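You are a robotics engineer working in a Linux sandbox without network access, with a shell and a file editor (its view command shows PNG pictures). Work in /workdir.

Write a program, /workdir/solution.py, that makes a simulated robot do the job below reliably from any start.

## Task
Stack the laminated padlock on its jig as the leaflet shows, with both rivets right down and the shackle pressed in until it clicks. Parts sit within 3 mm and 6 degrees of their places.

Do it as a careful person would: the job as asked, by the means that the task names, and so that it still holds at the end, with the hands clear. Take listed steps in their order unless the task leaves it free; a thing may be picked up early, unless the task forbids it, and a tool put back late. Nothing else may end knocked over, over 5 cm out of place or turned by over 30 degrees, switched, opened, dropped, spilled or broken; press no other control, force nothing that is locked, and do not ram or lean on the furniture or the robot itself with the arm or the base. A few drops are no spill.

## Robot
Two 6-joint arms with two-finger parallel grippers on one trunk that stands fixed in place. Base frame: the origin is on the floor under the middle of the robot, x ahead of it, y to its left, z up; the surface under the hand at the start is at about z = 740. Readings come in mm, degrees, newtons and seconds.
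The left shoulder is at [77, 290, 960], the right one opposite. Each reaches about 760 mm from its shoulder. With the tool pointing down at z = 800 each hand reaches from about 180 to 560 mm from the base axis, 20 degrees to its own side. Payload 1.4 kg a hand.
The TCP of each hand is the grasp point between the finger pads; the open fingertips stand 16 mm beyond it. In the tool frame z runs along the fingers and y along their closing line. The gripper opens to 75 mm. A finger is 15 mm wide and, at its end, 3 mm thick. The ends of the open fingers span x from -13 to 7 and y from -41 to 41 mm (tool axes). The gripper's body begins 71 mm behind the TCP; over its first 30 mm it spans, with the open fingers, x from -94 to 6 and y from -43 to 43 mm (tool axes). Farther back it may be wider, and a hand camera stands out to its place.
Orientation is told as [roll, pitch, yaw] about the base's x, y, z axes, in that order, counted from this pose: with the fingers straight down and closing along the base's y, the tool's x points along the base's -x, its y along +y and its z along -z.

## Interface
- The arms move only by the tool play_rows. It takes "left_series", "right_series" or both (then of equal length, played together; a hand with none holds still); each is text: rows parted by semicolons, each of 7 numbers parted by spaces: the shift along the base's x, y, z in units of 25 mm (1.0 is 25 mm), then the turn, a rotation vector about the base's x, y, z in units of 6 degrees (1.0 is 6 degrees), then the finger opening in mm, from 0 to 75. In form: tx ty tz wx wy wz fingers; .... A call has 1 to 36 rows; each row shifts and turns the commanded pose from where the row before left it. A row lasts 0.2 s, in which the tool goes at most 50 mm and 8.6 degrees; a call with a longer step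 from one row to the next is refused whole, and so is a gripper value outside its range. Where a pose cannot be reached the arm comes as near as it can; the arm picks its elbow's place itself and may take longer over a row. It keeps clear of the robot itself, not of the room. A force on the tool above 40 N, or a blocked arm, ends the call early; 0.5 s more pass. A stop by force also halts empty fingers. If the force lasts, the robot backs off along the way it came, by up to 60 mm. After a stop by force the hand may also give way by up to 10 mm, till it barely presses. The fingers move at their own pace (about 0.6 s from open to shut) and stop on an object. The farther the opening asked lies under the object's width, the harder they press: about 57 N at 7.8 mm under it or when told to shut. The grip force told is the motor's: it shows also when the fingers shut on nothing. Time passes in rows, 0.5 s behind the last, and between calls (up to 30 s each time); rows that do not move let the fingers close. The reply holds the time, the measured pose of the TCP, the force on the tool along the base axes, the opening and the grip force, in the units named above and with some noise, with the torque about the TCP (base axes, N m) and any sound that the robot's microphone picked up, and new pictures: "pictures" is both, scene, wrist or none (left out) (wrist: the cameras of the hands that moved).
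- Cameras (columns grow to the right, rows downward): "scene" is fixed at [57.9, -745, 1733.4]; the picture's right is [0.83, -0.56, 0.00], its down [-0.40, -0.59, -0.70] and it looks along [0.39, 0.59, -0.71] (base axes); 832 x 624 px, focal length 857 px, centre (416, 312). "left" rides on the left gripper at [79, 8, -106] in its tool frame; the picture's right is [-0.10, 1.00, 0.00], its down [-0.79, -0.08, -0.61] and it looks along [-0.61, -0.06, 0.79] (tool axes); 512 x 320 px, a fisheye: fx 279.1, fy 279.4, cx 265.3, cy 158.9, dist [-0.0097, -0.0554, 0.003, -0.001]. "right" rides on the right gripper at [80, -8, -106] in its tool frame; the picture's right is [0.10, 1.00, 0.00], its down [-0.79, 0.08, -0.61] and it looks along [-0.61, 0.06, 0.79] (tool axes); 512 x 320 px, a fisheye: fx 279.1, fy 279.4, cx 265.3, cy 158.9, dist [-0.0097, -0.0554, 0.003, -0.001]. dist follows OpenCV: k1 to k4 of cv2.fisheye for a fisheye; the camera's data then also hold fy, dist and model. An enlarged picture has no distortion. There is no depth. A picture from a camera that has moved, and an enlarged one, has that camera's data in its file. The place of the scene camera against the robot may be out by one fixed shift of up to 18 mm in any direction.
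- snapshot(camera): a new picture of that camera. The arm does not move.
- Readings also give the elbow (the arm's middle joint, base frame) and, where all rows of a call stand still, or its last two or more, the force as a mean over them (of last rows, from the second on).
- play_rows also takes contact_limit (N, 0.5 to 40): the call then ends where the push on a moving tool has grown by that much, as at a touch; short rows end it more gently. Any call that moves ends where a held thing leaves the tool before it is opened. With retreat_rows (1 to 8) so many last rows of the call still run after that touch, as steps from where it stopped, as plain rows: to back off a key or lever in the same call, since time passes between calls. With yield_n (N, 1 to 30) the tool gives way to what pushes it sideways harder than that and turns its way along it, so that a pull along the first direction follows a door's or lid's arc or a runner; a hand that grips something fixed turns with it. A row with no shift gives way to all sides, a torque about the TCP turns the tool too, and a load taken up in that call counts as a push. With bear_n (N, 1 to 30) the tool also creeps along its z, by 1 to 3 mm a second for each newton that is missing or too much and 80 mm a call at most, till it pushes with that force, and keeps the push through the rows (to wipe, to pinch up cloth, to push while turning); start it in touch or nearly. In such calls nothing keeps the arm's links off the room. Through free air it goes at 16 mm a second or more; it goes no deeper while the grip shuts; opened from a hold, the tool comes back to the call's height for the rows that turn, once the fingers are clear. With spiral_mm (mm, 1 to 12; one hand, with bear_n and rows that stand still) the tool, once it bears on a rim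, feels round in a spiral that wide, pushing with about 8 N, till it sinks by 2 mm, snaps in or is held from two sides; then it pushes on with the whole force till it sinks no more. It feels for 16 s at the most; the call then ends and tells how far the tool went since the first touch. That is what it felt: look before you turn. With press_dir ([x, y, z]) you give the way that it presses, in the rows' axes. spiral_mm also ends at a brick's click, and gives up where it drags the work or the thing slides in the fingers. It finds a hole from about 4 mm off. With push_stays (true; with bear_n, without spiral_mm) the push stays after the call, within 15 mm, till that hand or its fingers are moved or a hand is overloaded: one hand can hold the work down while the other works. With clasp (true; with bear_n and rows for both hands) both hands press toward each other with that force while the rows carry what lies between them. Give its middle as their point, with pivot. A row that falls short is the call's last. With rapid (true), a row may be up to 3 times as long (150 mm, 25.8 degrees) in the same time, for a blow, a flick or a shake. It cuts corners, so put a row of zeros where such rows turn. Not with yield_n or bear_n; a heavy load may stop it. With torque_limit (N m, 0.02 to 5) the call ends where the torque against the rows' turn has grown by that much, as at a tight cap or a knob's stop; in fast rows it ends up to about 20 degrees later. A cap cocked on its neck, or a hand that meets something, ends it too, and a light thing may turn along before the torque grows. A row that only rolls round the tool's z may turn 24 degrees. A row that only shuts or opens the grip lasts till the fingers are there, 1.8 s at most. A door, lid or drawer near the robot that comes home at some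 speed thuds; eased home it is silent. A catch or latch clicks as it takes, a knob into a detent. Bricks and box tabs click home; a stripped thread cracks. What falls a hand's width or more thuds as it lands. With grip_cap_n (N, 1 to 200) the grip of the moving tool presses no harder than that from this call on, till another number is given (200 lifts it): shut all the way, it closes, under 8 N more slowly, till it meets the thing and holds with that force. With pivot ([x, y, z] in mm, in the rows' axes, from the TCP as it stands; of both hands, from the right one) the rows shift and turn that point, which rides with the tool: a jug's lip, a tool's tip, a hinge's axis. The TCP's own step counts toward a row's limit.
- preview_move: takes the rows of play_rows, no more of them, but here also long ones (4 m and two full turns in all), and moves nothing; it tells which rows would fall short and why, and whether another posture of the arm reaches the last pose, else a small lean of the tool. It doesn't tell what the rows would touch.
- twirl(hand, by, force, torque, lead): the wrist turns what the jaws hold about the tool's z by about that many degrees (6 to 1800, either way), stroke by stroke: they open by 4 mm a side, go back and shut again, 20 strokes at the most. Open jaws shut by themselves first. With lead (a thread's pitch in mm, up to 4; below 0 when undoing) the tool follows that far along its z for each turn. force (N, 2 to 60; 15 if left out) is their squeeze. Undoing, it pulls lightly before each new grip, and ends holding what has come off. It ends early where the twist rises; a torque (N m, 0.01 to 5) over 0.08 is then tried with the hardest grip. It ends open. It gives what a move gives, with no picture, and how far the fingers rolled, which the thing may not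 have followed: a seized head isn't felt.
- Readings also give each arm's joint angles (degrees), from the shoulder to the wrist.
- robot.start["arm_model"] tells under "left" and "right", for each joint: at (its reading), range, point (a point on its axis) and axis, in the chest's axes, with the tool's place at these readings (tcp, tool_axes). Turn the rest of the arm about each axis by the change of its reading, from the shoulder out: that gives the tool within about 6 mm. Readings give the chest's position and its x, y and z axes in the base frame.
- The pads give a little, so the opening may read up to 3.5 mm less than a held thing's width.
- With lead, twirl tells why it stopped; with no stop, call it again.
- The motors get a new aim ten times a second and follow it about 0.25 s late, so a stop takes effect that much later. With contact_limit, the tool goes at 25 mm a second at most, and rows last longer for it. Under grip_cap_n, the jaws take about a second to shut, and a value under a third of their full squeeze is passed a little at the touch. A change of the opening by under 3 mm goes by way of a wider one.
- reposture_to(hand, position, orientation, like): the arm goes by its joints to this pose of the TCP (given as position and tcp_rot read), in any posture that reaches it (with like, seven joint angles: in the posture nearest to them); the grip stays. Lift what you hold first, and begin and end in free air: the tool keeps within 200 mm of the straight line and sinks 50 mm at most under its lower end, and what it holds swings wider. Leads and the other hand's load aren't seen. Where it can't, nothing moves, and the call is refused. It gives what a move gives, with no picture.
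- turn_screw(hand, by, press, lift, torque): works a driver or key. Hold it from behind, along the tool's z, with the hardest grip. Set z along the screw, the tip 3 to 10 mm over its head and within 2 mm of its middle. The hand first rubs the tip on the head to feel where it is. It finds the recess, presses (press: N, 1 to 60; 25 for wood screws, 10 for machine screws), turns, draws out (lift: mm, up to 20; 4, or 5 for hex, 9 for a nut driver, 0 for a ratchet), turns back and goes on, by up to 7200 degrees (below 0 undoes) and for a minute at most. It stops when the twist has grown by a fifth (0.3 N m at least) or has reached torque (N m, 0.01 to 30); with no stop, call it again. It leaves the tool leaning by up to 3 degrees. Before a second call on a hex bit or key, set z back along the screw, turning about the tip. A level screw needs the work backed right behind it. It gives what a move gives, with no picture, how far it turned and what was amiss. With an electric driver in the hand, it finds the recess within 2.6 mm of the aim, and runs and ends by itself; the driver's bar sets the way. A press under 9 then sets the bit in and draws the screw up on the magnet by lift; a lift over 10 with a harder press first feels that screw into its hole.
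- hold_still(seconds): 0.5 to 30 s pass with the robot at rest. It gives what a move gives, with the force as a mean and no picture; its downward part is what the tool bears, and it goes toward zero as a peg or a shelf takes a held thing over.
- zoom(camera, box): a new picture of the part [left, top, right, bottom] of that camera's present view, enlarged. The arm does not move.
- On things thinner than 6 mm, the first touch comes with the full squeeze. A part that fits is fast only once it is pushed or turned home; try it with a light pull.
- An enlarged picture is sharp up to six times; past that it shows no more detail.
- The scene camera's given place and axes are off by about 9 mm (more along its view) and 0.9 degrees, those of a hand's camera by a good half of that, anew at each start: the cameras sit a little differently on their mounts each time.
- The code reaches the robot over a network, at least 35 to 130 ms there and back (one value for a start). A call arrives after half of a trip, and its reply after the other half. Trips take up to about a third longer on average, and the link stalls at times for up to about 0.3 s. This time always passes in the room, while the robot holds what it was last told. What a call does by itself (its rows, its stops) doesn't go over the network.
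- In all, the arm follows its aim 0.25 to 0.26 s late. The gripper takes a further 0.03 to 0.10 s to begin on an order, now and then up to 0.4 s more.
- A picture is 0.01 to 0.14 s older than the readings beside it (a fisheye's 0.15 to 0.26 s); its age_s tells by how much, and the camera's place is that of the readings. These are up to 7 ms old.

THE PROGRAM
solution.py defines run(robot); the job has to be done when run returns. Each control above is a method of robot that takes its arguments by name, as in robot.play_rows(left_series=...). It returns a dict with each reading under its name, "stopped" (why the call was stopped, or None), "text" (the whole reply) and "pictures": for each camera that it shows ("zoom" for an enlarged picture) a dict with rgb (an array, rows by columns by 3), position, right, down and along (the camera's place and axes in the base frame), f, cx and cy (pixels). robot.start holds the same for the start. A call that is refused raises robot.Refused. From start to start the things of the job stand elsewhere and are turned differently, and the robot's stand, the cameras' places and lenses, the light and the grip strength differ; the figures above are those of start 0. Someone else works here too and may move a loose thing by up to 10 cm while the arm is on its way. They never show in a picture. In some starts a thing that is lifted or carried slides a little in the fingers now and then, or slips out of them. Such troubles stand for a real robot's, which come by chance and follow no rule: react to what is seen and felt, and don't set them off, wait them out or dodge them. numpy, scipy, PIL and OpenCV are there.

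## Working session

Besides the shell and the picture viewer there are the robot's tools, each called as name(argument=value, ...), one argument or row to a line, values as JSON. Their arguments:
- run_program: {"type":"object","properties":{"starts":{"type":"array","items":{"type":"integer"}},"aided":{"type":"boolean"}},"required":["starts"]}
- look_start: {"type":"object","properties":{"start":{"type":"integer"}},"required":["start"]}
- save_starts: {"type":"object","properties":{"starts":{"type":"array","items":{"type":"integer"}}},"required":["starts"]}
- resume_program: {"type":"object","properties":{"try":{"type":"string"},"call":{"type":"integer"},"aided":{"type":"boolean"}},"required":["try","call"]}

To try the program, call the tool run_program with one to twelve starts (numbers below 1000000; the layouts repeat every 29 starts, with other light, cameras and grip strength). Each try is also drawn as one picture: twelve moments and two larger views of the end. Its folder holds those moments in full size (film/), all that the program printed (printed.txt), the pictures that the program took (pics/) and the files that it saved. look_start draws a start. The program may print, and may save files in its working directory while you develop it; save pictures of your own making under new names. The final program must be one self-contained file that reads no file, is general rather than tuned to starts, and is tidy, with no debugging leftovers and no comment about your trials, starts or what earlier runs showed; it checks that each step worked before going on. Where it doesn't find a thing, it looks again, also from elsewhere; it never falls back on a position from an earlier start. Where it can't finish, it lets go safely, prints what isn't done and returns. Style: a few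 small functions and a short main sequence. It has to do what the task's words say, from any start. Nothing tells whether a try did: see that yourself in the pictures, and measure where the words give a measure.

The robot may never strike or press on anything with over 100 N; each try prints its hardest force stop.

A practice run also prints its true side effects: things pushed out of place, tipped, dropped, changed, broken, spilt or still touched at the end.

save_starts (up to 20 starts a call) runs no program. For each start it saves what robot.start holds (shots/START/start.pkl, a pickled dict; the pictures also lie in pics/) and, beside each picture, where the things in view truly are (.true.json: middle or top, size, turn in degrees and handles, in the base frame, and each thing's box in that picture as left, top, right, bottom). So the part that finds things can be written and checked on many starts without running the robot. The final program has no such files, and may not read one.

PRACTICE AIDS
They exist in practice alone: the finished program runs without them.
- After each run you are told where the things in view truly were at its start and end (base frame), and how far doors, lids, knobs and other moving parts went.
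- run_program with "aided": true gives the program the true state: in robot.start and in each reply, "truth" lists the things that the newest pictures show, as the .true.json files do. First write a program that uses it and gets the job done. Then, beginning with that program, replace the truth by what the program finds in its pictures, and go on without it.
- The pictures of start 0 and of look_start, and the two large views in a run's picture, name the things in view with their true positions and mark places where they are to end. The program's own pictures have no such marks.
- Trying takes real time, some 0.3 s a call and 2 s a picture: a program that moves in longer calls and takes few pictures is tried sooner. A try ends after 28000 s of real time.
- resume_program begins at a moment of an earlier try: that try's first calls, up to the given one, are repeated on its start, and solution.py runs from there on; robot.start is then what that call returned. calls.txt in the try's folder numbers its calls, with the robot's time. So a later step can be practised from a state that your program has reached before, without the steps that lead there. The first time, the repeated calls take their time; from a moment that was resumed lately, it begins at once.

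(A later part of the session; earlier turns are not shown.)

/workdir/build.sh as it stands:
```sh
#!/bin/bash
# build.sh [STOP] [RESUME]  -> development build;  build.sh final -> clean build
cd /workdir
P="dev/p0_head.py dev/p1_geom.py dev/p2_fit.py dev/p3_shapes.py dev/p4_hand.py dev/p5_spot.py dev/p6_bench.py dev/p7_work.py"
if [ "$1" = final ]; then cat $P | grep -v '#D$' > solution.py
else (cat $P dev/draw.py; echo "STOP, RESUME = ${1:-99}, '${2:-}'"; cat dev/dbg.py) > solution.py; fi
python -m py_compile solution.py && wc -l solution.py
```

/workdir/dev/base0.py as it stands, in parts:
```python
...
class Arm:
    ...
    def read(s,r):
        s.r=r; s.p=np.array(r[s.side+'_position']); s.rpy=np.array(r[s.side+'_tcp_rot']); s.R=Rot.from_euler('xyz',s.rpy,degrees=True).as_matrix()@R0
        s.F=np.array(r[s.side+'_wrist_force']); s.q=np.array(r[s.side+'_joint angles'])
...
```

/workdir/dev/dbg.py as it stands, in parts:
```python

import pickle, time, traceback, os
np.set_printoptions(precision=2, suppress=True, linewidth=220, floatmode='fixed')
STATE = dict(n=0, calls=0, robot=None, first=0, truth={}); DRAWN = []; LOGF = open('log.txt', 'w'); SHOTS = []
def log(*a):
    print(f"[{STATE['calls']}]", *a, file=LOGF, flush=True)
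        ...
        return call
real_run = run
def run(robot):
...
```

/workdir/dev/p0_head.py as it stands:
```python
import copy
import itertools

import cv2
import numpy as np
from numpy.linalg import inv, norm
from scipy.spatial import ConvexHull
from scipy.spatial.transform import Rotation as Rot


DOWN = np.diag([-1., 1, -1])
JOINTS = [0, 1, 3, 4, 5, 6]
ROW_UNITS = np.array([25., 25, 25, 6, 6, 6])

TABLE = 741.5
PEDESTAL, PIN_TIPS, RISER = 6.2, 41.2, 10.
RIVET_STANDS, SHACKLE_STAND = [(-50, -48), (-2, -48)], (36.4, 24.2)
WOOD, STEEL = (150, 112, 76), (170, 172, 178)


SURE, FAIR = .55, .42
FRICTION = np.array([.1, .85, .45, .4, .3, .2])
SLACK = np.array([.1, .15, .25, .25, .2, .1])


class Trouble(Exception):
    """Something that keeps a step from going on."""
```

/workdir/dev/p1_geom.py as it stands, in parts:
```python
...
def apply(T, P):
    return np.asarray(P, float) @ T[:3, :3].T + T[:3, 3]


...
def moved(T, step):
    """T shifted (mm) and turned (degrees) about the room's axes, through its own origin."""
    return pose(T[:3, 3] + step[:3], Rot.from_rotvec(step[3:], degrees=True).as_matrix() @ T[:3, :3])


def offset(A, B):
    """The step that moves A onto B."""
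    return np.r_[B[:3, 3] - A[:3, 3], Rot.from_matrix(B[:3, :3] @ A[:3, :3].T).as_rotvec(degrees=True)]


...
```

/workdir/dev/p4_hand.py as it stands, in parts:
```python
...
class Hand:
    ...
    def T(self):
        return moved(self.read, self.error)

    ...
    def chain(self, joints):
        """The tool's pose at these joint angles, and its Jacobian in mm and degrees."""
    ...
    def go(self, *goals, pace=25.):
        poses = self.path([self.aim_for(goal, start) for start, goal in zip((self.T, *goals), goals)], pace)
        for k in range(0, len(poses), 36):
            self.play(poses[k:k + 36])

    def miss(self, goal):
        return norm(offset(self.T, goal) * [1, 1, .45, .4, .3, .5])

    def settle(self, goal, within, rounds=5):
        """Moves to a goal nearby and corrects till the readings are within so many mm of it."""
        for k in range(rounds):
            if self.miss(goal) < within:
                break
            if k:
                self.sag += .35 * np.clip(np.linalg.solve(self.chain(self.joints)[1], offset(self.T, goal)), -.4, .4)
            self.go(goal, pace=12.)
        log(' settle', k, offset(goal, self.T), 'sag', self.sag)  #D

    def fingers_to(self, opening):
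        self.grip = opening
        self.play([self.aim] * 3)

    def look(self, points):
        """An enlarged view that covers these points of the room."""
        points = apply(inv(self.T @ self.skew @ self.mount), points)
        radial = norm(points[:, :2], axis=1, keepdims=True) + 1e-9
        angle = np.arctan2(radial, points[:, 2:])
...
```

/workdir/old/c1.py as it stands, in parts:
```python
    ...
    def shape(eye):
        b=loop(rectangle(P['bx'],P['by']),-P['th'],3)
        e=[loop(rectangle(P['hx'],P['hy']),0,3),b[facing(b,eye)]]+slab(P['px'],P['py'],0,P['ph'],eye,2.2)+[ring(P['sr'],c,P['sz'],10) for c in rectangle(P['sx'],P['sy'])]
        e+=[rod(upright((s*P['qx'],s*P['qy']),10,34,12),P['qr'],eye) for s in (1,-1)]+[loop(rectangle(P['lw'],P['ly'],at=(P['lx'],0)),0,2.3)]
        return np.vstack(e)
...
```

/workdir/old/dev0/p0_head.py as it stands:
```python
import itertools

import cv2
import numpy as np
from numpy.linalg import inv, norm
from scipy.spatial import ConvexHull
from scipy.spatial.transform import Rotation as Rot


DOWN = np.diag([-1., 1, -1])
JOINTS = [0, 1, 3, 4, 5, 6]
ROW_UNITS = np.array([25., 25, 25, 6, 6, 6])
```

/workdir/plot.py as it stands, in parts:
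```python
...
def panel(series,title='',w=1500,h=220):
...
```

View /workdir/pics/m.png

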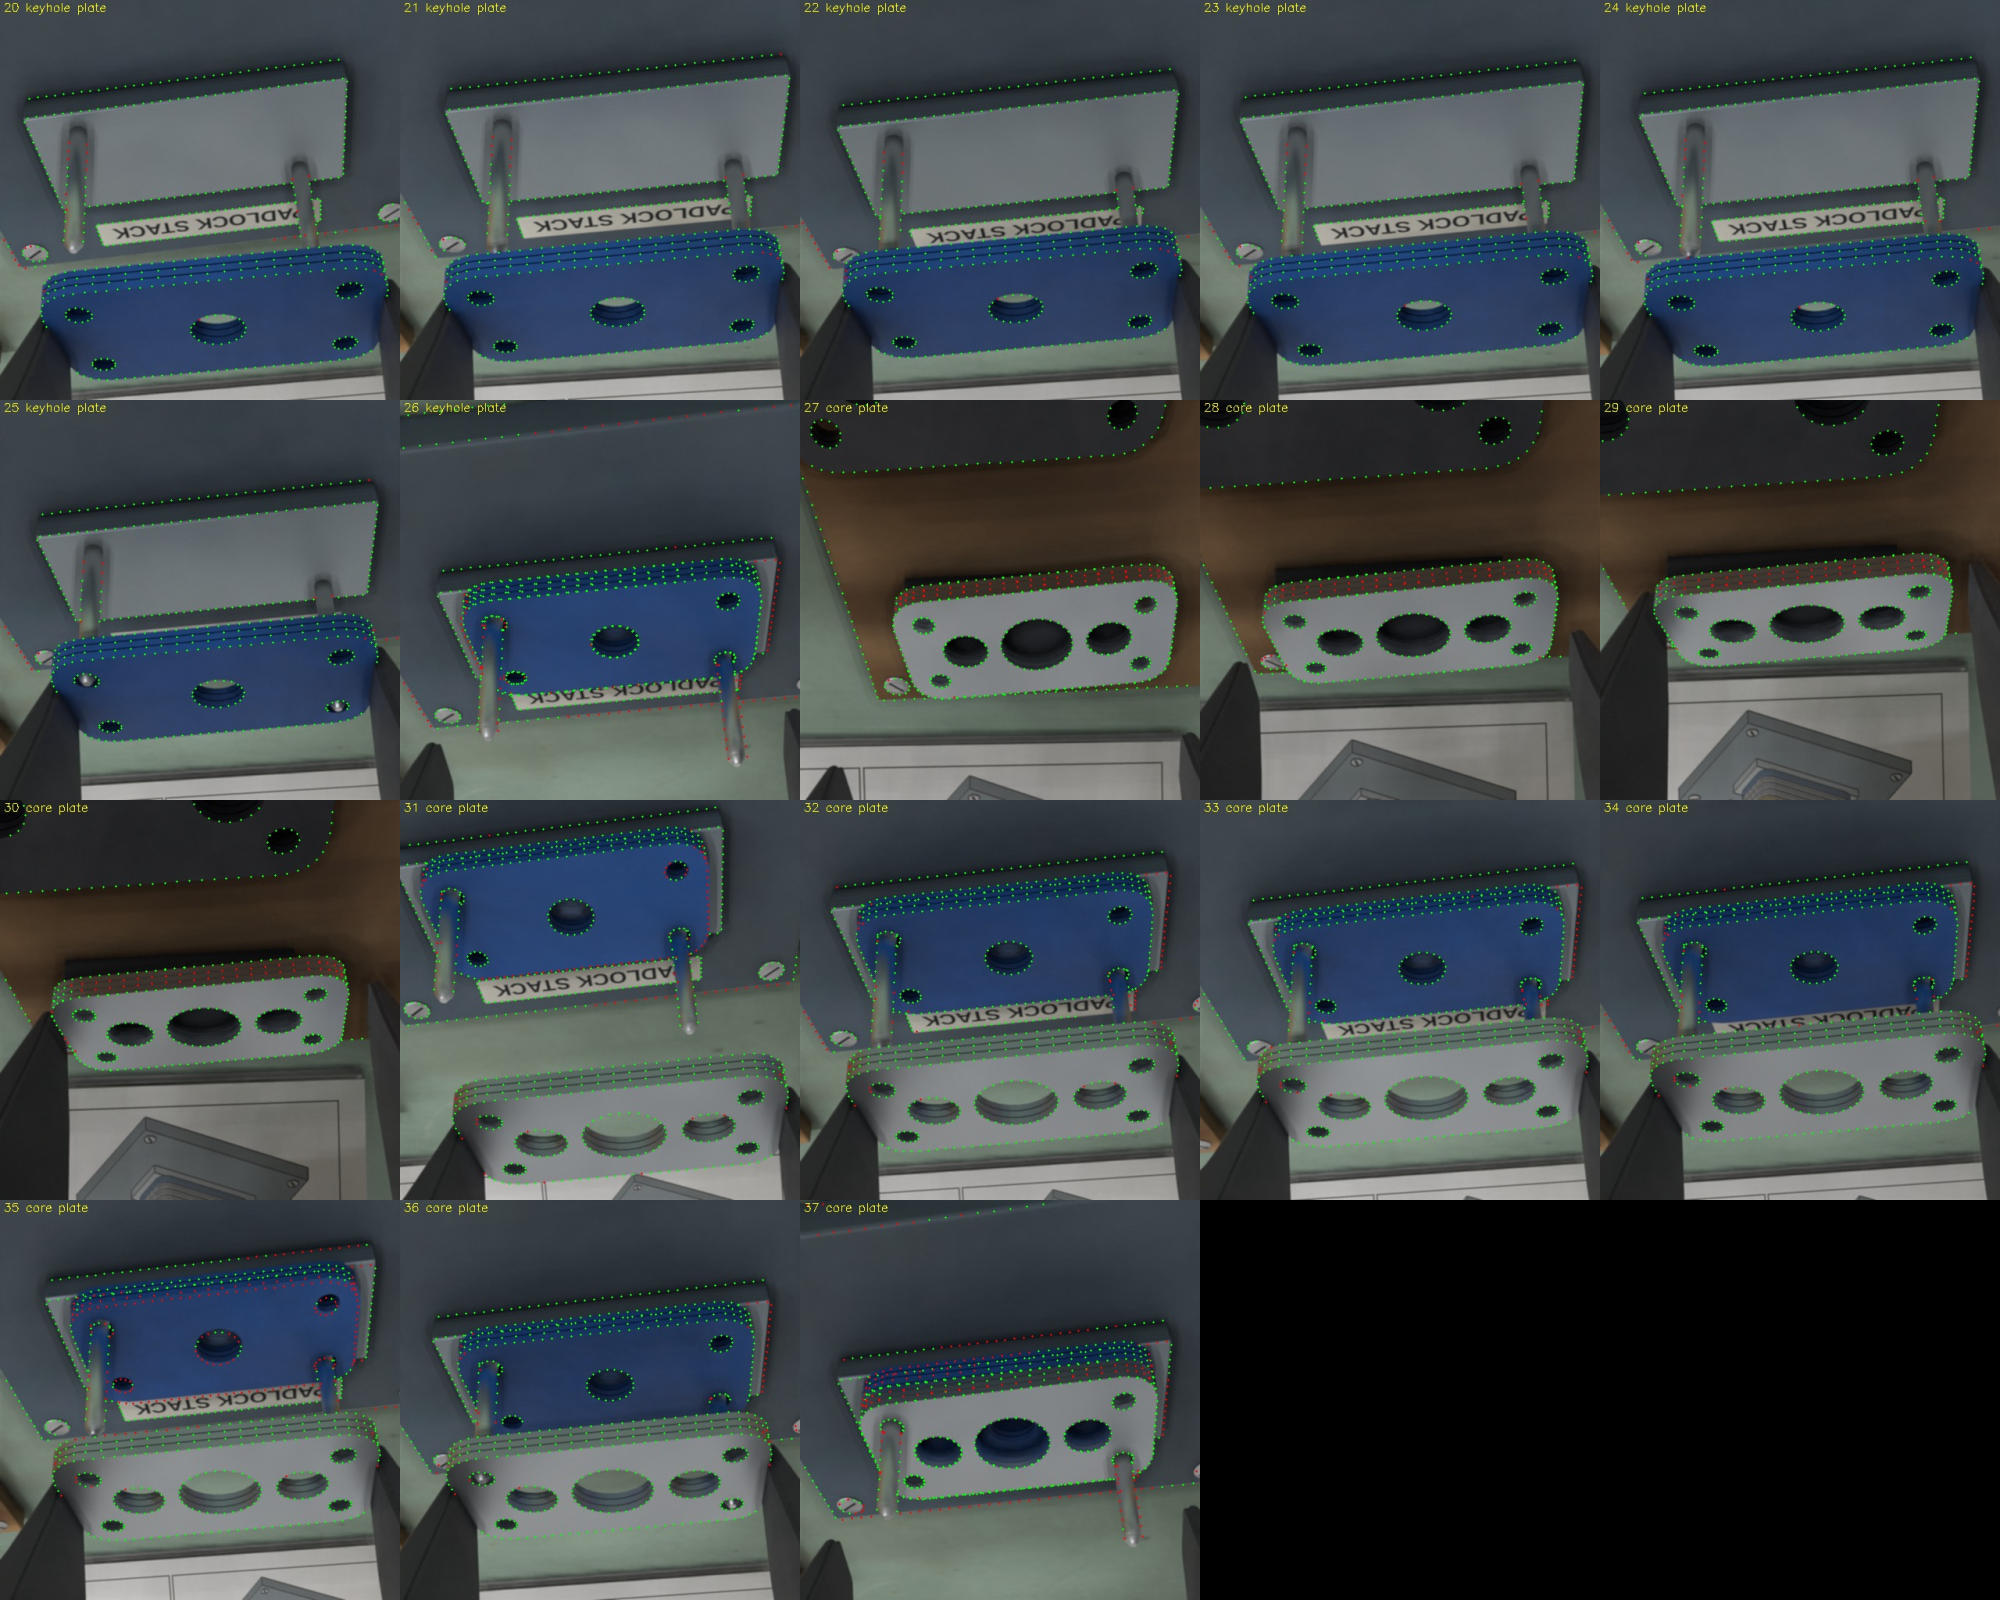

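```bash
cd /workdir && grep -E "  play|settle|STEP|gripped|release" runs/014_start1/log.txt | cut -c1-150 | sed -n 5,125p
```

```text
[10] === STEP 0 cpu 6 t 8.9 14.7
[11]   play l 12 read-aim [ 1.92 -1.32  7.24 -0.37 -0.81 -0.38] F [1.00 0.10 0.00] open 75.0  
[13]   play l 3 read-aim [ 2.84 -0.78  6.14 -0.97 -0.20  0.37] F [ 0.80 -0.40  0.80] open 75.0  
[13]  settle 1 [ 0.58  0.81 -0.52 -0.34  0.27  0.27] sag [0.00 0.00 0.00 0.00 0.00 0.00]
[15]   play l 2 read-aim [ 1.87 -0.03  5.99 -0.75 -0.46  0.20] F [-0.10 -0.10  0.40] open 75.0  
[16]   play l 2 read-aim [-1.59  1.43  1.82 -0.34 -0.23  0.08] F [-1.60  1.00  0.20] open 75.0  
[17]   play l 2 read-aim [-0.83  0.59  2.30 -0.23 -0.21  0.25] F [-2.10  1.00  0.20] open 75.0  
[17]  settle 3 [-0.44  0.18  0.27  0.04  0.11  0.11] sag [ 0.05  0.12 -0.28  0.22  0.04 -0.03]
[19]   play l 3 read-aim [-0.13  0.29  2.70 -0.32 -0.21  0.20] F [-0.90 -0.30  0.70] open 62.8  
[19] gripped 62.8 [-0.90  0.14 -0.77  0.04  0.08 -0.02]
[20]   play l 9 read-aim [-3.65  1.19 -1.13  0.06  0.92 -0.19] F [-4.60  4.40 -0.40] open 62.8  
[22]   play l 3 read-aim [-2.33  1.64  1.82  0.32  0.33 -0.19] F [-3.80  2.10 -0.50] open 62.8  
[23]   play l 3 read-aim [-4.07  4.70 -9.56  0.96  1.35  0.06] F [-2.40  2.50 -1.40] open 62.8  
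[24]   play l 2 read-aim [-2.44  2.26 -4.09  0.24  0.66  0.21] F [-2.00  2.00 -0.10] open 62.8  
[25]   play l 2 read-aim [ -4.85   3.20 -11.24   0.67   1.22   0.17] F [-1.80  1.60 -1.30] open 62.8  
[26]   play l 2 read-aim [-3.08  1.50 -2.21  0.17  0.58  0.19] F [-2.60  2.30 -0.40] open 62.8  
[26]  settle 4 [-0.59 -0.41 -0.72  0.06  0.10  0.00] sag [ 0.05 -0.02 -0.61  0.09  0.10 -0.11]
[28]   play l 2 read-aim [-2.94  0.81 -9.53  0.61  1.14 -0.06] F [ 3.00 -3.30 -0.50] open 62.8  
[29]   play l 2 read-aim [ -3.31   0.97 -11.87   0.60   1.27  -0.05] F [ 3.20 -2.70 -0.60] open 62.8  
[30]   play l 2 read-aim [ -3.93   0.86 -12.50   0.67   1.44   0.17] F [ 3.40 -3.20 -0.40] open 62.8  
[31]   play l 2 read-aim [ -4.70   1.24 -12.00   0.63   1.39   0.22] F [ 3.50 -3.50 -1.40] open 62.8  
[32]   play l 2 read-aim [ -5.46   0.72 -12.29   0.46   1.35   0.14] F [ 0.00 -0.50 -1.80] open 62.8  
[32]  settle 4 [-1.40 -0.67 -2.01 -0.02  0.24 -0.03] sag [-0.02 -0.47 -0.26 -0.12  0.19 -0.25]
[34]   play l 2 read-aim [ -5.69   1.73 -13.64   0.95   1.64   0.05] F [-1.70  0.20 -1.00] open 62.8  
[35]   play l 2 read-aim [ -4.45   1.03 -12.69   0.92   1.21  -0.08] F [ 2.90 -2.20 -0.80] open 62.8  
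[36]   play l 2 read-aim [ -5.51   2.02 -12.85   0.94   1.42  -0.20] F [ 1.90 -2.30 -1.80] open 62.8  
[37]   play l 2 read-aim [-4.61  1.61 -8.48  0.53  1.21 -0.23] F [ 1.50 -0.70 -0.60] open 62.8  
[38]   play l 2 read-aim [ -4.66   1.18 -10.35   0.65   1.30  -0.15] F [-0.80 -0.80 -1.70] open 62.8  
[38]  settle 4 [-1.24  0.36  0.82  0.17  0.19  0.05] sag [-0.07 -0.64 -0.24 -0.16  0.24 -0.15]
[40]   play l 2 read-aim [-3.95 -0.61 -2.27  0.17  0.70 -0.16] F [-0.90  1.80 -0.20] open 62.8  
[41]   play l 2 read-aim [-3.09 -1.01 -2.64  0.11  0.62 -0.20] F [ 1.30 -2.10 -0.60] open 62.8  
[42]   play l 2 read-aim [-3.42 -0.85 -2.69  0.11  0.74  0.05] F [-0.80  0.90 -0.30] open 62.8  
[43]   play l 2 read-aim [-3.24 -0.85 -2.30  0.06  0.71 -0.03] F [-1.60  1.40  0.00] open 62.8  
[44]   play l 2 read-aim [-3.09 -0.60 -2.90  0.10  0.80 -0.19] F [-1.60  1.20 -1.00] open 62.8  
[44]  settle 4 [ 0.16 -0.22  1.09 -0.08 -0.00 -0.05] sag [-0.13 -0.57 -0.06 -0.32  0.28 -0.19]
[46]   play l 2 read-aim [-4.54 -0.72 -7.76  0.37  0.98 -0.21] F [ 2.10 -1.50 -0.80] open 62.8  
[47]   play l 2 read-aim [ -7.25   2.63 -15.69   1.02   1.70  -0.24] F [-0.90  1.10 -1.80] open 62.8  
[48]   play l 2 read-aim [-3.87 -0.85 -0.36  0.06  0.61 -0.30] F [-2.60  2.50 -0.40] open 62.8  
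[49]   play l 2 read-aim [-2.37 -2.23  0.33 -0.03  0.29 -0.34] F [ 0.30 -0.60 -0.50] open 62.8  
[50]   play l 2 read-aim [-4.00 -0.64 -6.24  0.46  0.68 -0.25] F [ 2.20 -2.30 -0.10] open 62.8  
[50]  settle 4 [-1.56  0.72 -2.03  0.30  0.20  0.00] sag [-0.18 -0.53 -0.12 -0.25  0.27 -0.12]
[51]   play l 4 read-aim [-1.88 -1.82  2.16 -0.20 -0.07 -0.26] F [ 1.20 -1.10  1.30] open 62.8  
[53]   play l 4 read-aim [-1.72 -1.91  4.82 -0.32 -0.19 -0.44] F [0.10 0.10 0.80] open 62.8  
[54]   play l 3 read-aim [-2.00 -1.39  4.87 -0.19 -0.04 -0.33] F [0.30 1.00 0.70] open 62.8  
[55]   play l 2 read-aim [-2.93 -0.47  0.59 -0.06  0.16 -0.18] F [-4.50  4.00 -0.90] open 62.8  
[55] release at [-0.08  0.08  2.71 -0.09 -0.17  0.04]
[56]   play l 3 read-aim [-1.63 -1.47  3.19 -0.23 -0.14 -0.27] F [-1.90  2.60 -0.10] open 72.7  
[57]   play l 7 read-aim [ -4.54   1.22 -14.27   0.80   1.40  -0.08] F [-0.90  0.60 -1.70] open 72.7  
[58] === STEP 1 cpu 10 t 61.4 14.7
[59]   play l 11 read-aim [ 3.42 -3.16  7.51 -0.23 -0.43  0.31] F [ 1.40 -0.80  0.40] open 72.7  
[61]   play l 2 read-aim [ -4.06  -2.89 -11.67   0.33   1.52  -0.06] F [ 3.40 -2.10 -0.40] open 72.7  
[61]  settle 1 [ 1.46 -0.74 -0.57  0.22 -0.08  0.14] sag [-0.18 -0.53 -0.12 -0.25  0.27 -0.12]
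[63]   play l 3 read-aim [ 1.62 -4.91  2.94 -0.55 -0.33 -0.11] F [ 0.80 -0.80  1.30] open 72.7  
[64]   play l 2 read-aim [ 0.75 -4.26 -4.04 -0.33  0.08 -0.22] F [ 3.60 -1.20  0.20] open 72.7  
[65]   play l 2 read-aim [-0.32 -3.02 -3.34 -0.05  0.41 -0.24] F [ 1.50 -1.60  0.20] open 72.7  
[66]   play l 2 read-aim [-2.14 -1.49 -7.18  0.13  0.90 -0.11] F [ 1.00  0.40 -1.60] open 72.7  
[67]   play l 2 read-aim [-2.33 -1.23 -6.00 -0.11  0.60 -0.20] F [ 4.10 -1.80 -1.00] open 72.7  
[67]  settle 4 [-1.64  1.14 -4.48  0.05  0.26  0.14] sag [-0.19 -0.65  0.42 -0.34  0.27 -0.11]
[69]   play l 2 read-aim [-3.86 -0.09 -9.43  0.16  1.24 -0.21] F [-3.10  2.70  0.20] open 72.7  
[70]   play l 2 read-aim [-1.89 -0.09 -6.24 -0.10  0.52 -0.12] F [ 3.00 -1.30 -0.20] open 72.7  
[71]   play l 2 read-aim [ -5.37   1.61 -12.49   0.27   1.39  -0.03] F [ 0.70  0.20 -1.50] open 72.7  
[72]   play l 2 read-aim [-0.84 -0.31 -1.34 -0.09  0.21 -0.01] F [0.10 0.40 0.20] open 72.7  
[73]   play l 2 read-aim [-1.00  0.39 -5.49  0.27  0.37 -0.04] F [ 2.80 -0.90 -0.30] open 72.7  
[73]  settle 4 [ 0.41  0.67 -0.79  0.12 -0.13  0.05] sag [-0.08 -0.62  0.26 -0.25  0.23 -0.08]
[75]   play l 2 read-aim [-2.45  1.21 -8.72  0.36  0.81  0.05] F [ 0.80 -0.30  0.00] open 72.7  
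[76]   play l 2 read-aim [-2.94  0.74 -8.29  0.36  0.80  0.14] F [ 2.50 -1.80 -0.80] open 72.7  
[76]  settle 2 [ 0.25  0.30 -0.29  0.07 -0.13  0.06] sag [-0.08 -0.63  0.22 -0.24  0.18 -0.09]
[77]   play l 3 read-aim [-2.04 -0.56 -7.99 -0.07  0.57  0.01] F [ 2.70 -0.30  0.40] open 63.0  
[77] gripped 63.0 [-1.01 -1.04  0.46  0.37 -0.34 -0.10]
[78]   play l 11 read-aim [-0.15  0.68 -1.64  0.06  0.38 -0.15] F [-0.50 -1.10  0.70] open 63.2  
[80]   play l 3 read-aim [-0.64  4.16 -0.80  0.70  0.32  0.23] F [-1.60  2.20 -1.30] open 63.0  
[81]   play l 2 read-aim [ 0.49  4.07 -3.20  0.70  0.26  0.38] F [ 0.80 -0.10 -1.30] open 63.0  
[82]   play l 2 read-aim [-0.41  3.34 -5.08  0.88  0.32  0.18] F [ 0.20 -0.20 -1.20] open 63.0  
[83]   play l 2 read-aim [-2.56  3.27 -7.98  0.81  0.89 -0.05] F [-1.40  1.30 -0.90] open 63.0  
[84]   play l 2 read-aim [-2.21  2.07 -6.11  0.42  0.76  0.04] F [0.10 0.70 0.30] open 63.0  
[84]  settle 4 [ 0.50 -0.65 -0.46 -0.10 -0.20 -0.03] sag [ 0.06 -0.60  0.06 -0.29  0.01 -0.02]
[86]   play l 2 read-aim [-1.00  1.41 -0.16  0.16  0.08  0.25] F [-2.60  2.60 -0.70] open 63.0  
[87]   play l 2 read-aim [-0.36  0.60  0.05 -0.08  0.17  0.15] F [ 0.30  1.10 -0.20] open 63.0  
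[88]   play l 2 read-aim [-2.59  2.94 -6.77  0.52  0.91  0.12] F [-2.10  1.80 -1.00] open 63.0  
[89]   play l 2 read-aim [-1.34  0.55 -0.51  0.08  0.52  0.09] F [ 2.80 -3.10 -0.40] open 63.0  
[90]   play l 2 read-aim [-1.04  1.60 -4.01  0.24  0.62 -0.04] F [ 2.00 -1.80 -0.90] open 63.0  
[90]  settle 4 [ 0.26  1.04 -2.74  0.03  0.15  0.07] sag [ 0.05 -0.48  0.01 -0.35  0.10 -0.05]
[92]   play l 2 read-aim [ -3.70   2.87 -11.89   0.73   1.22  -0.08] F [ 1.90 -2.90 -2.00] open 63.0  
[93]   play l 2 read-aim [-3.83  2.80 -8.68  0.71  0.97 -0.01] F [-0.60  0.80 -2.00] open 63.0  
[94]   play l 2 read-aim [-3.72  3.05 -7.55  0.69  1.03  0.07] F [-5.80  4.60 -0.80] open 63.0  
[95]   play l 2 read-aim [-2.71  1.54 -3.41  0.29  0.85 -0.15] F [-2.60  1.80 -1.30] open 63.0  
[96]   play l 2 read-aim [-3.63  1.11 -5.59  0.26  0.75 -0.11] F [-1.30  1.70 -1.50] open 63.0  
[96]  settle 4 [-2.07  0.89 -4.50  0.22  0.28  0.09] sag [ 0.04 -0.44 -0.17 -0.31  0.17 -0.03]
[98]   play l 3 read-aim [ -4.12   2.98 -14.29   0.88   1.48   0.04] F [ 0.50 -0.40 -1.80] open 63.0  
[99]   play l 2 read-aim [ -4.55   2.80 -12.18   0.90   1.39   0.15] F [ 3.80 -3.30 -1.50] open 63.0  
[100]   play l 2 read-aim [-2.63  1.04 -0.96  0.43  0.29  0.26] F [-4.50  4.70  0.00] open 63.0  
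[101]   play l 2 read-aim [ 0.81 -1.04  3.77 -0.14 -0.41  0.11] F [-2.10  1.40  0.00] open 63.0  
[102]   play l 2 read-aim [-0.60  1.05 -5.80  0.44  0.33  0.12] F [ 1.90 -3.10 -0.20] open 63.0  
[102]  settle 4 [ 0.32  0.38 -5.20  0.22  0.11  0.06] sag [-0.03 -0.39 -0.11 -0.28  0.02 -0.12]
[104]   play l 2 read-aim [-1.06 -1.01  1.60  0.22  0.02  0.09] F [-6.00  5.00 -0.50] open 63.0  
[105]   play l 2 read-aim [ -2.78   0.60 -10.25   0.85   0.89   0.10] F [ 2.10 -1.70 -1.20] open 63.0  
[106]   play l 2 read-aim [-0.78 -0.39 -9.87  0.42  0.44  0.13] F [ 1.40 -1.80 -0.70] open 63.0  
[107]   play l 2 read-aim [-1.39  0.10 -9.62  0.43  0.48  0.14] F [-2.40  2.40 -1.60] open 63.0  
[108]   play l 2 read-aim [-1.13 -0.11 -9.23  0.43  0.31  0.25] F [ 1.90 -1.60 -1.50] open 63.0  
[108]  settle 4 [ 0.64 -0.72 -0.59 -0.11 -0.19  0.04] sag [-0.09 -0.66  0.11 -0.12 -0.07 -0.17]
[109]   play l 5 read-aim [ 0.62 -1.81  6.78 -0.24 -0.38  0.16] F [-0.80 -0.60 -0.40] open 63.0  
[111]   play l 3 read-aim [ 0.07 -1.23  3.56  0.10 -0.02 -0.16] F [-1.00 -0.10  1.40] open 63.0  
[112]   play l 3 read-aim [ 0.19 -1.51  4.95  0.02 -0.12 -0.10] F [0.10 0.20 0.50] open 63.0  
[113]   play l 2 read-aim [-0.73 -0.23  0.71  0.23  0.13 -0.06] F [-4.20  2.50 -0.10] open 63.0  
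[113] release at [ 0.15  0.13  2.86  0.01 -0.05 -0.07]
[114]   play l 3 read-aim [-0.33 -0.53  1.01  0.14  0.03 -0.10] F [-0.80  0.30  0.40] open 73.4  
[115]   play l 7 read-aim [ -3.02   0.68 -11.72   0.79   1.04   0.04] F [-0.10  0.40 -0.60] open 73.4  
```

```bash
cd /workdir && cat plot.py | head -30; cat > t3.py <<'E'
import pickle,numpy as np,plot
P=[]
for st in (10,11):
  D,M=pickle.load(open(f'runs/011_start{st}/d.pkl','rb'))
  for side in ('left','right'):
    d=[x for x in D if x['side']==side]; u=np.array([x['u'] for x in d]); dq=np.array([x['dq'] for x in d])
    for j in range(6): P.append(plot.panel([(u[:,j],dq[:,j])],f'{st} {side} j{j}'))
import inspect; print(inspect.signature(plot.save))
import cv2
cv2.imwrite('pics/m.png',np.vstack([np.hstack([cv2.resize(p,(330,300),interpolation=cv2.INTER_AREA) for p in P[i:i+6]]) for i in range(0,24,6)]))
E
python t3.py
```

```text
import numpy as np, cv2
COL=[(200,60,0),(0,0,220),(0,150,0),(150,0,150),(0,140,200),(90,90,90)]
def panel(series,title='',w=1500,h=220):
    im=np.full((h,w,3),255,np.uint8)
    xs=[np.asarray(s[0],float) for s in series]; ys=[np.asarray(s[1],float) for s in series]
    x0,x1=min(x.min() for x in xs),max(x.max() for x in xs); y0,y1=min(y.min() for y in ys),max(y.max() for y in ys)
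    if y1-y0<1e-9: y1=y0+1
    X=lambda x:(50+(x-x0)/(x1-x0)*(w-60)); Y=lambda y:(h-15-(y-y0)/(y1-y0)*(h-30))
    st=10**np.floor(np.log10((y1-y0)/2)); st=st*2 if (y1-y0)/st>10 else st
    for y in np.arange(np.ceil(y0/st),np.floor(y1/st)+1)*st:
        cv2.line(im,(50,int(Y(y))),(w,int(Y(y))),(225,225,225) if abs(y)>1e-9 else (150,150,150)); cv2.putText(im,f'{y:.3g}',(2,int(Y(y))+4),0,.4,(0,0,0))
    st=10**np.floor(np.log10((x1-x0)/2))
    for x in np.arange(np.ceil(x0/st),np.floor(x1/st)+1)*st: cv2.putText(im,f'{x:.4g}',(int(X(x)),h-2),0,.35,(0,0,0))
    for k,(x,y) in enumerate(zip(xs,ys)):
        P=np.c_[X(x),Y(y)].astype(np.int32)
        if len(series[k])<3: cv2.polylines(im,[P],False,COL[k%6],1,cv2.LINE_AA)
        for p in P: cv2.circle(im,tuple(int(v) for v in p),2,COL[k%6],-1)
    cv2.putText(im,title,(60,12),0,.45,(0,0,0))
    return im
def save(name,panels): cv2.imwrite(name,np.vstack(panels))
(name, panels)
```

View /workdir/pics/m.png

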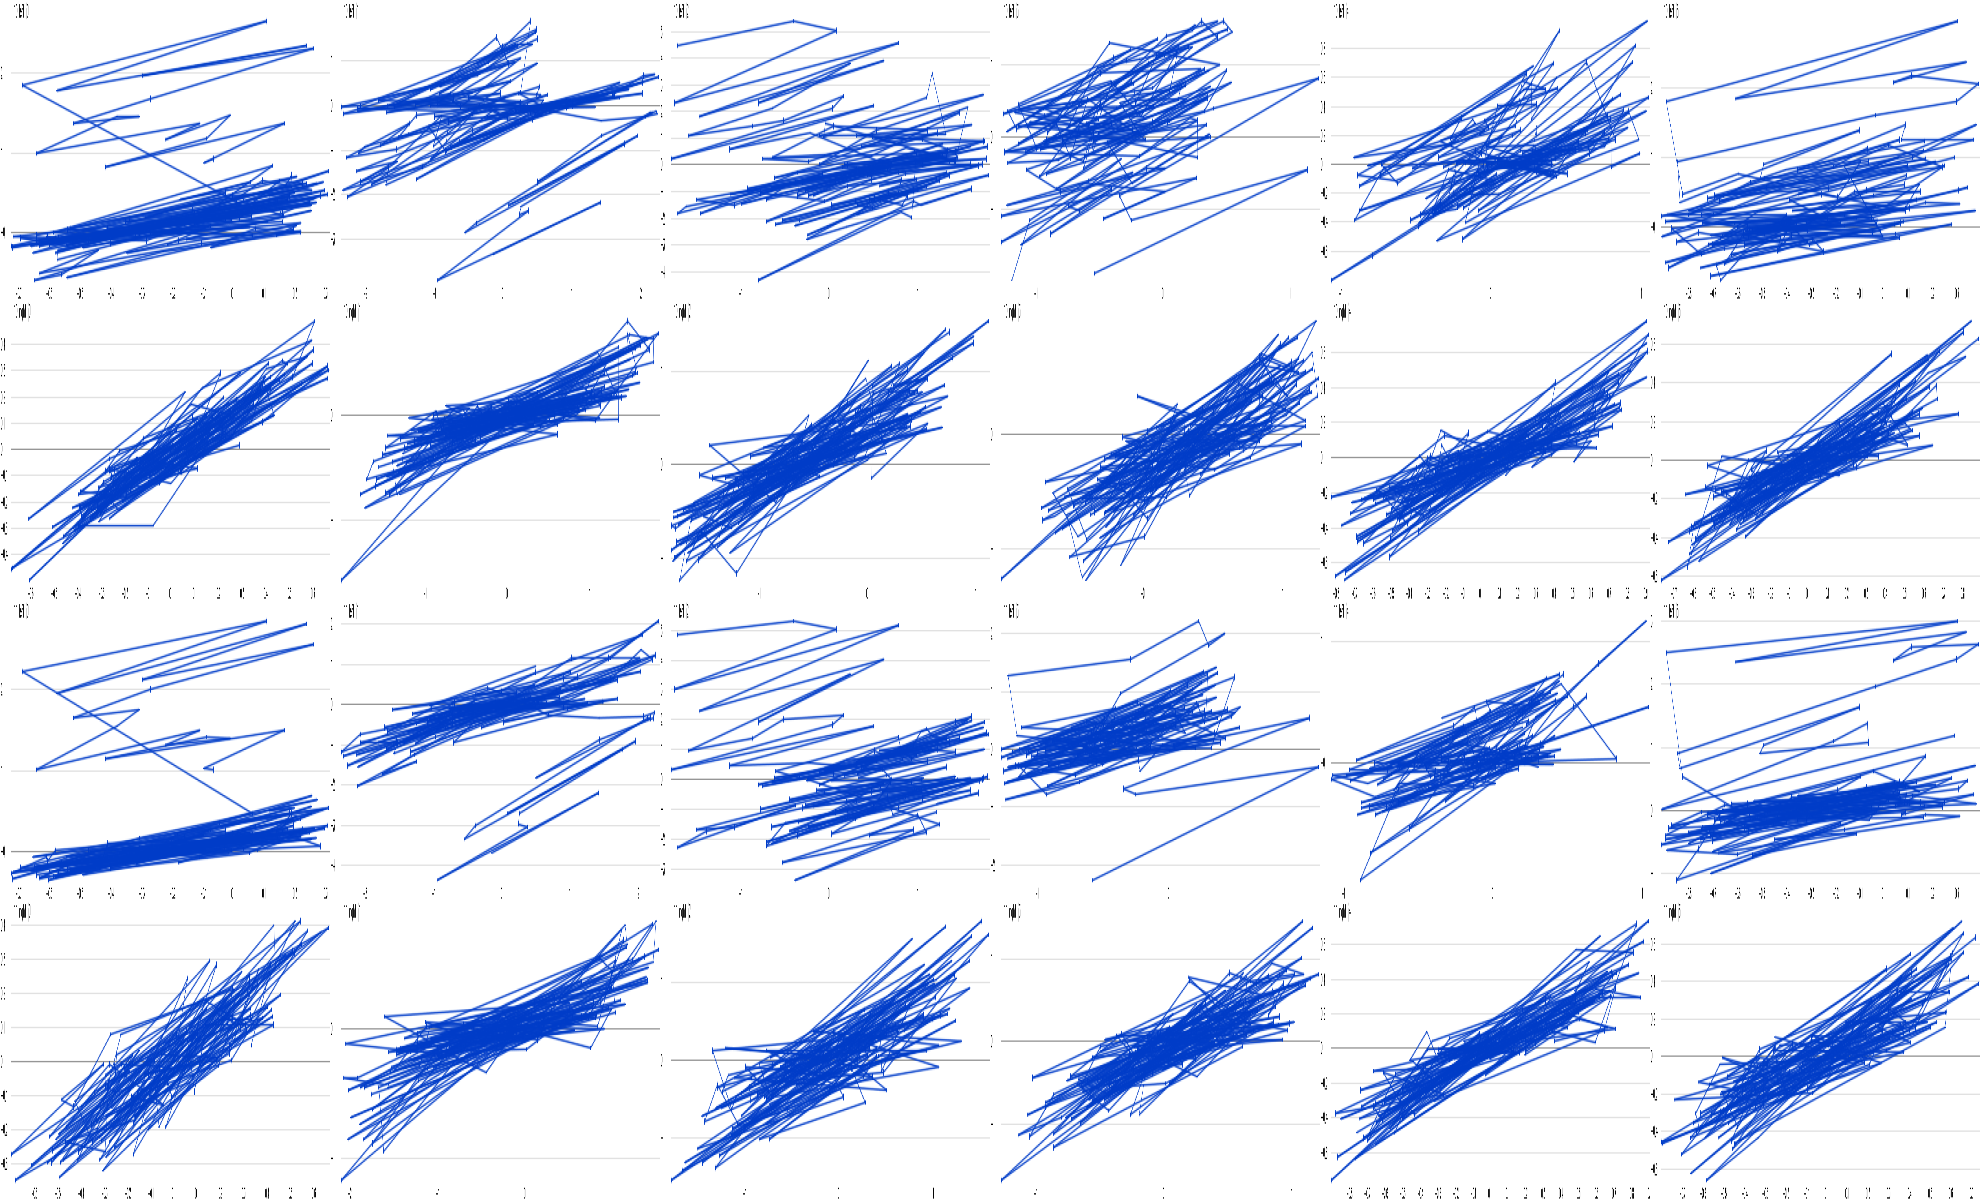

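```bash
cd /workdir && cat > t3.py <<'E'
import pickle,numpy as np,plot,cv2
from scipy.optimize import least_squares
np.set_printoptions(precision=2,suppress=True,linewidth=220)
P=[]
for st in (10,11,12):
  try: D,M=pickle.load(open(f'runs/011_start{st}/d.pkl','rb'))
  except Exception as e: continue
  d=[x for x in D if x['side']=='right'][3:]; u=np.array([x['u'] for x in d]); dq=np.array([x['dq'] for x in d]); pv=np.array([x['prev'] for x in d])
  for j in range(6):
    def base(p):
        v=u[:,j]-p[0]; return p[1]*v+p[2]*np.sign(v)*np.maximum(abs(v)-p[3],0)
    s=least_squares(lambda p:base(p)-dq[:,j],[0,.2,.8,.3]); r=dq[:,j]-base(s.x)
    def full(p):
        v=u[:,j]-p[0]+(u-pv)@p[4:10]+p[10]*pv[:,j]; return p[1]*v+p[2]*np.sign(v)*np.maximum(abs(v)-p[3],0)
    s2=least_squares(lambda p:np.r_[full(p)-dq[:,j],.05*p[4:]],np.r_[s.x,np.zeros(7)])
    print(st,j,s.x,'%.3f'%r.std(),'| %.3f'%s2.fun[:len(u)].std(),s2.x)
    P.append(plot.panel([(u[:,j],dq[:,j],'.')],f'{st} j{j}',w=330,h=330))
cv2.imwrite('pics/m.png',np.vstack([np.hstack(P[i:i+6]) for i in range(0,len(P),6)]))
E
python t3.py
```

```text
10 0 [ 0.03  0.57  0.01 -0.52] 0.068 | 0.063 [ 0.03  0.6  -0.11  0.15  0.14  0.01 -0.01 -0.   -0.01  0.01 -0.2 ]
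10 1 [0.07 0.14 0.75 1.06] 0.148 | 0.126 [ 0.06  0.15  0.86  0.97 -0.07 -0.08 -0.04 -0.03  0.03 -0.04  0.06]
10 2 [-0.65  0.63  0.08  0.35] 0.251 | 0.246 [-0.67  0.67  0.14  0.4   0.07  0.02 -0.07 -0.01 -0.04  0.05  0.05]
10 3 [0.45 0.58 0.21 0.15] 0.259 | 0.246 [ 0.44  0.63  0.16  0.05  0.05 -0.06 -0.07 -0.03 -0.03 -0.03 -0.02]
10 4 [0.07 0.26 0.53 0.29] 0.110 | 0.105 [ 0.06  0.25  0.47  0.32  0.06  0.01  0.03 -0.02  0.07  0.06 -0.1 ]
10 5 [0.04 0.41 0.34 0.27] 0.103 | 0.101 [ 0.04  0.37  0.36  0.3   0.06 -0.01  0.01  0.01 -0.02  0.06 -0.07]
11 0 [-0.02  0.53  0.03  1.04] 0.084 | 0.073 [-0.01  0.45 -0.49  0.8   0.19  0.    0.01  0.02  0.02  0.01 -0.37]
11 1 [-0.25  0.16  0.52  1.  ] 0.156 | 0.147 [-0.24  0.16  0.63  0.95  0.08 -0.07 -0.02  0.04  0.06 -0.    0.05]
11 2 [-0.1   0.3   0.59  0.39] 0.334 | 0.316 [-0.09  0.03  0.8   0.34  0.08  0.08  0.11  0.02  0.06  0.15 -0.16]
11 3 [0.12 0.76 0.65 0.86] 0.275 | 0.245 [ 0.13  0.79  0.42  0.85  0.01 -0.11 -0.03  0.   -0.04 -0.02 -0.02]
11 4 [0.01 0.3  0.42 0.22] 0.111 | 0.104 [ 0.    0.29  0.35  0.23  0.07 -0.02 -0.02 -0.03  0.09  0.02 -0.13]
11 5 [-0.04  0.29  0.57  0.21] 0.122 | 0.118 [-0.03  0.34  0.46  0.24  0.08 -0.01 -0.01 -0.01 -0.    0.06 -0.08]
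```

View /workdir/pics/m.png

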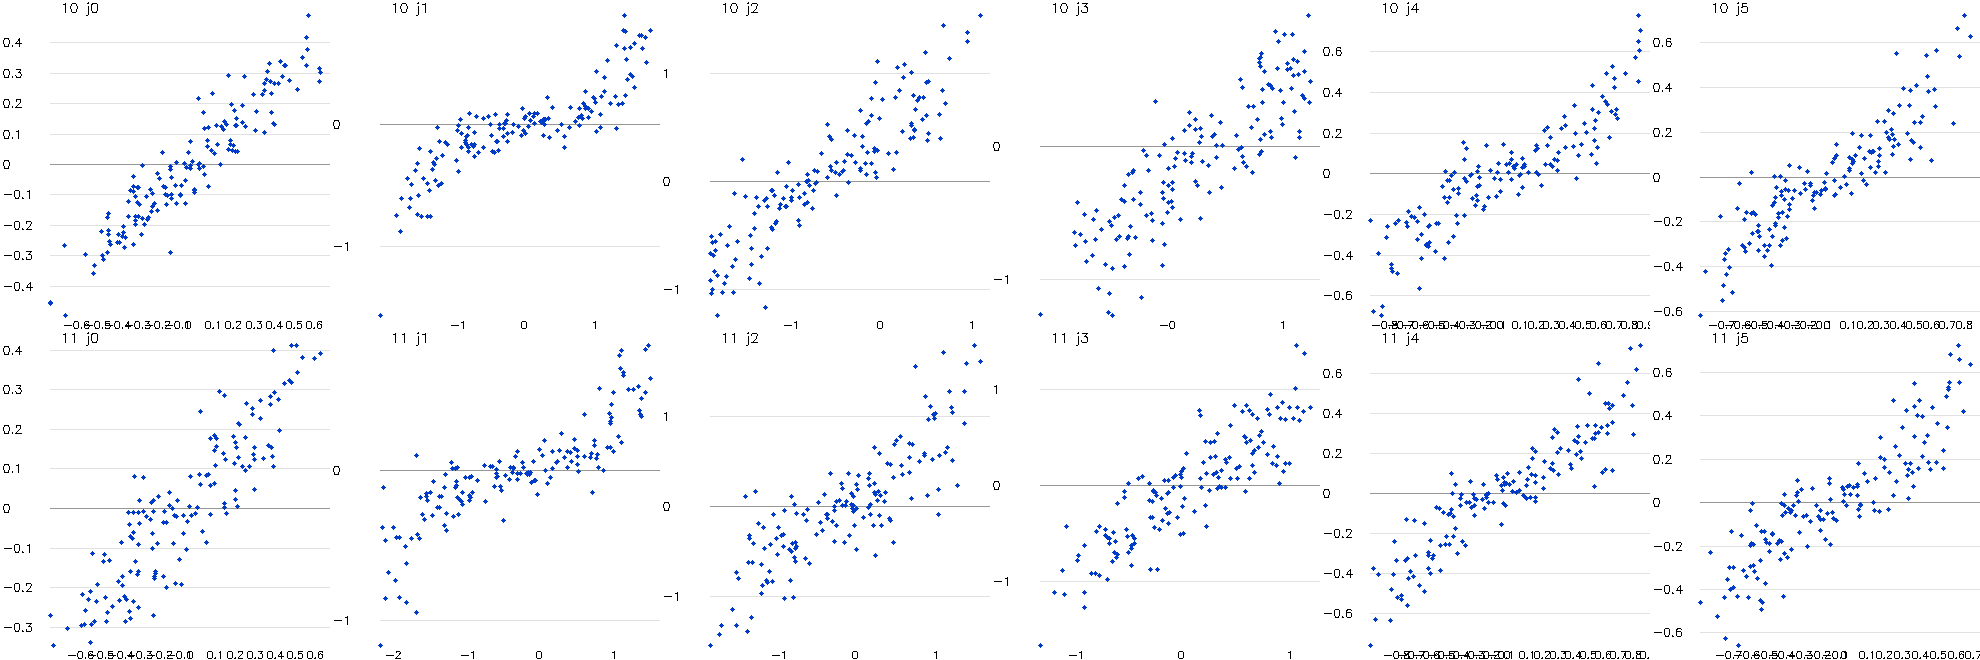

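```bash
cd /workdir && python - <<'E'
s=open('dev/p4_hand.py').read()
a=s.index('    def settle('); b=s.index('    def fingers_to')
s=s[:a]+'''    def settle(self, goal, within, rounds=5):
        """Moves to a goal nearby and corrects till the readings are within so many mm of it.

        The last corrections fall mostly to the wrist, which sticks less than shoulder and elbow."""
        wanted = None
        for k in range(rounds):
            if self.miss(goal) < within:
                break
            J = self.chain(self.joints)[1]
            if wanted is not None:
                self.sag += .3 * np.clip(np.linalg.solve(J, offset(self.T, wanted)), -.4, .4)
            A = J * WEIGHTS[:, None]
            way = np.linalg.solve(A.T @ A + np.diag(STICKY / (1 + self.miss(goal) ** 2 / 4)), A.T @ (offset(self.T, goal) * WEIGHTS))
            wanted = moved(self.T, J @ way)
            self.go(wanted, pace=12.)
        log(' settle', k, offset(goal, self.T), 'sag', self.sag)  #D

'''+s[b:]
s=s.replace("* [1, 1, .45, .4, .3, .5])","* WEIGHTS)")
open('dev/p4_hand.py','w').write(s)
s=open('dev/p0_head.py').read()
s=s.replace("SLACK =","STICKY = np.array([1, 6, 3, .3, .2, .03])\nWEIGHTS = np.array([1, 1, .4, .4, .3, .5])\nSLACK =")
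open('dev/p0_head.py','w').write(s)
s=open('dev/dbg.py').read()
s=s.replace("real_run = run","""real_seek = seek
def seek(views, shape, T, give, count=3):
    found = real_seek(views, shape, T, give, count)
    if found[1] < .56 and sys._getframe(1).f_code.co_name in ('locate', 'refit'):
        v = views[0]; pickle.dump(dict(rgb=v.rgb, T=v.T, f=v.f, centre=v.centre, blockers=[(s.corners, s.planes, m) for s, m in v.blockers], edges=shape(apply(inv(T), v.T[:3, 3])), at=T, give=give, found=found),
                                  open(f"seek{STATE['n']:03d}_{sys._getframe(1).f_code.co_name}.pkl", 'wb'))
    return found
real_run = run""").replace("import pickle, time,","import pickle, sys, time,")
open('dev/dbg.py','w').write(s)
E
./build.sh
```

```text
974 solution.py
```

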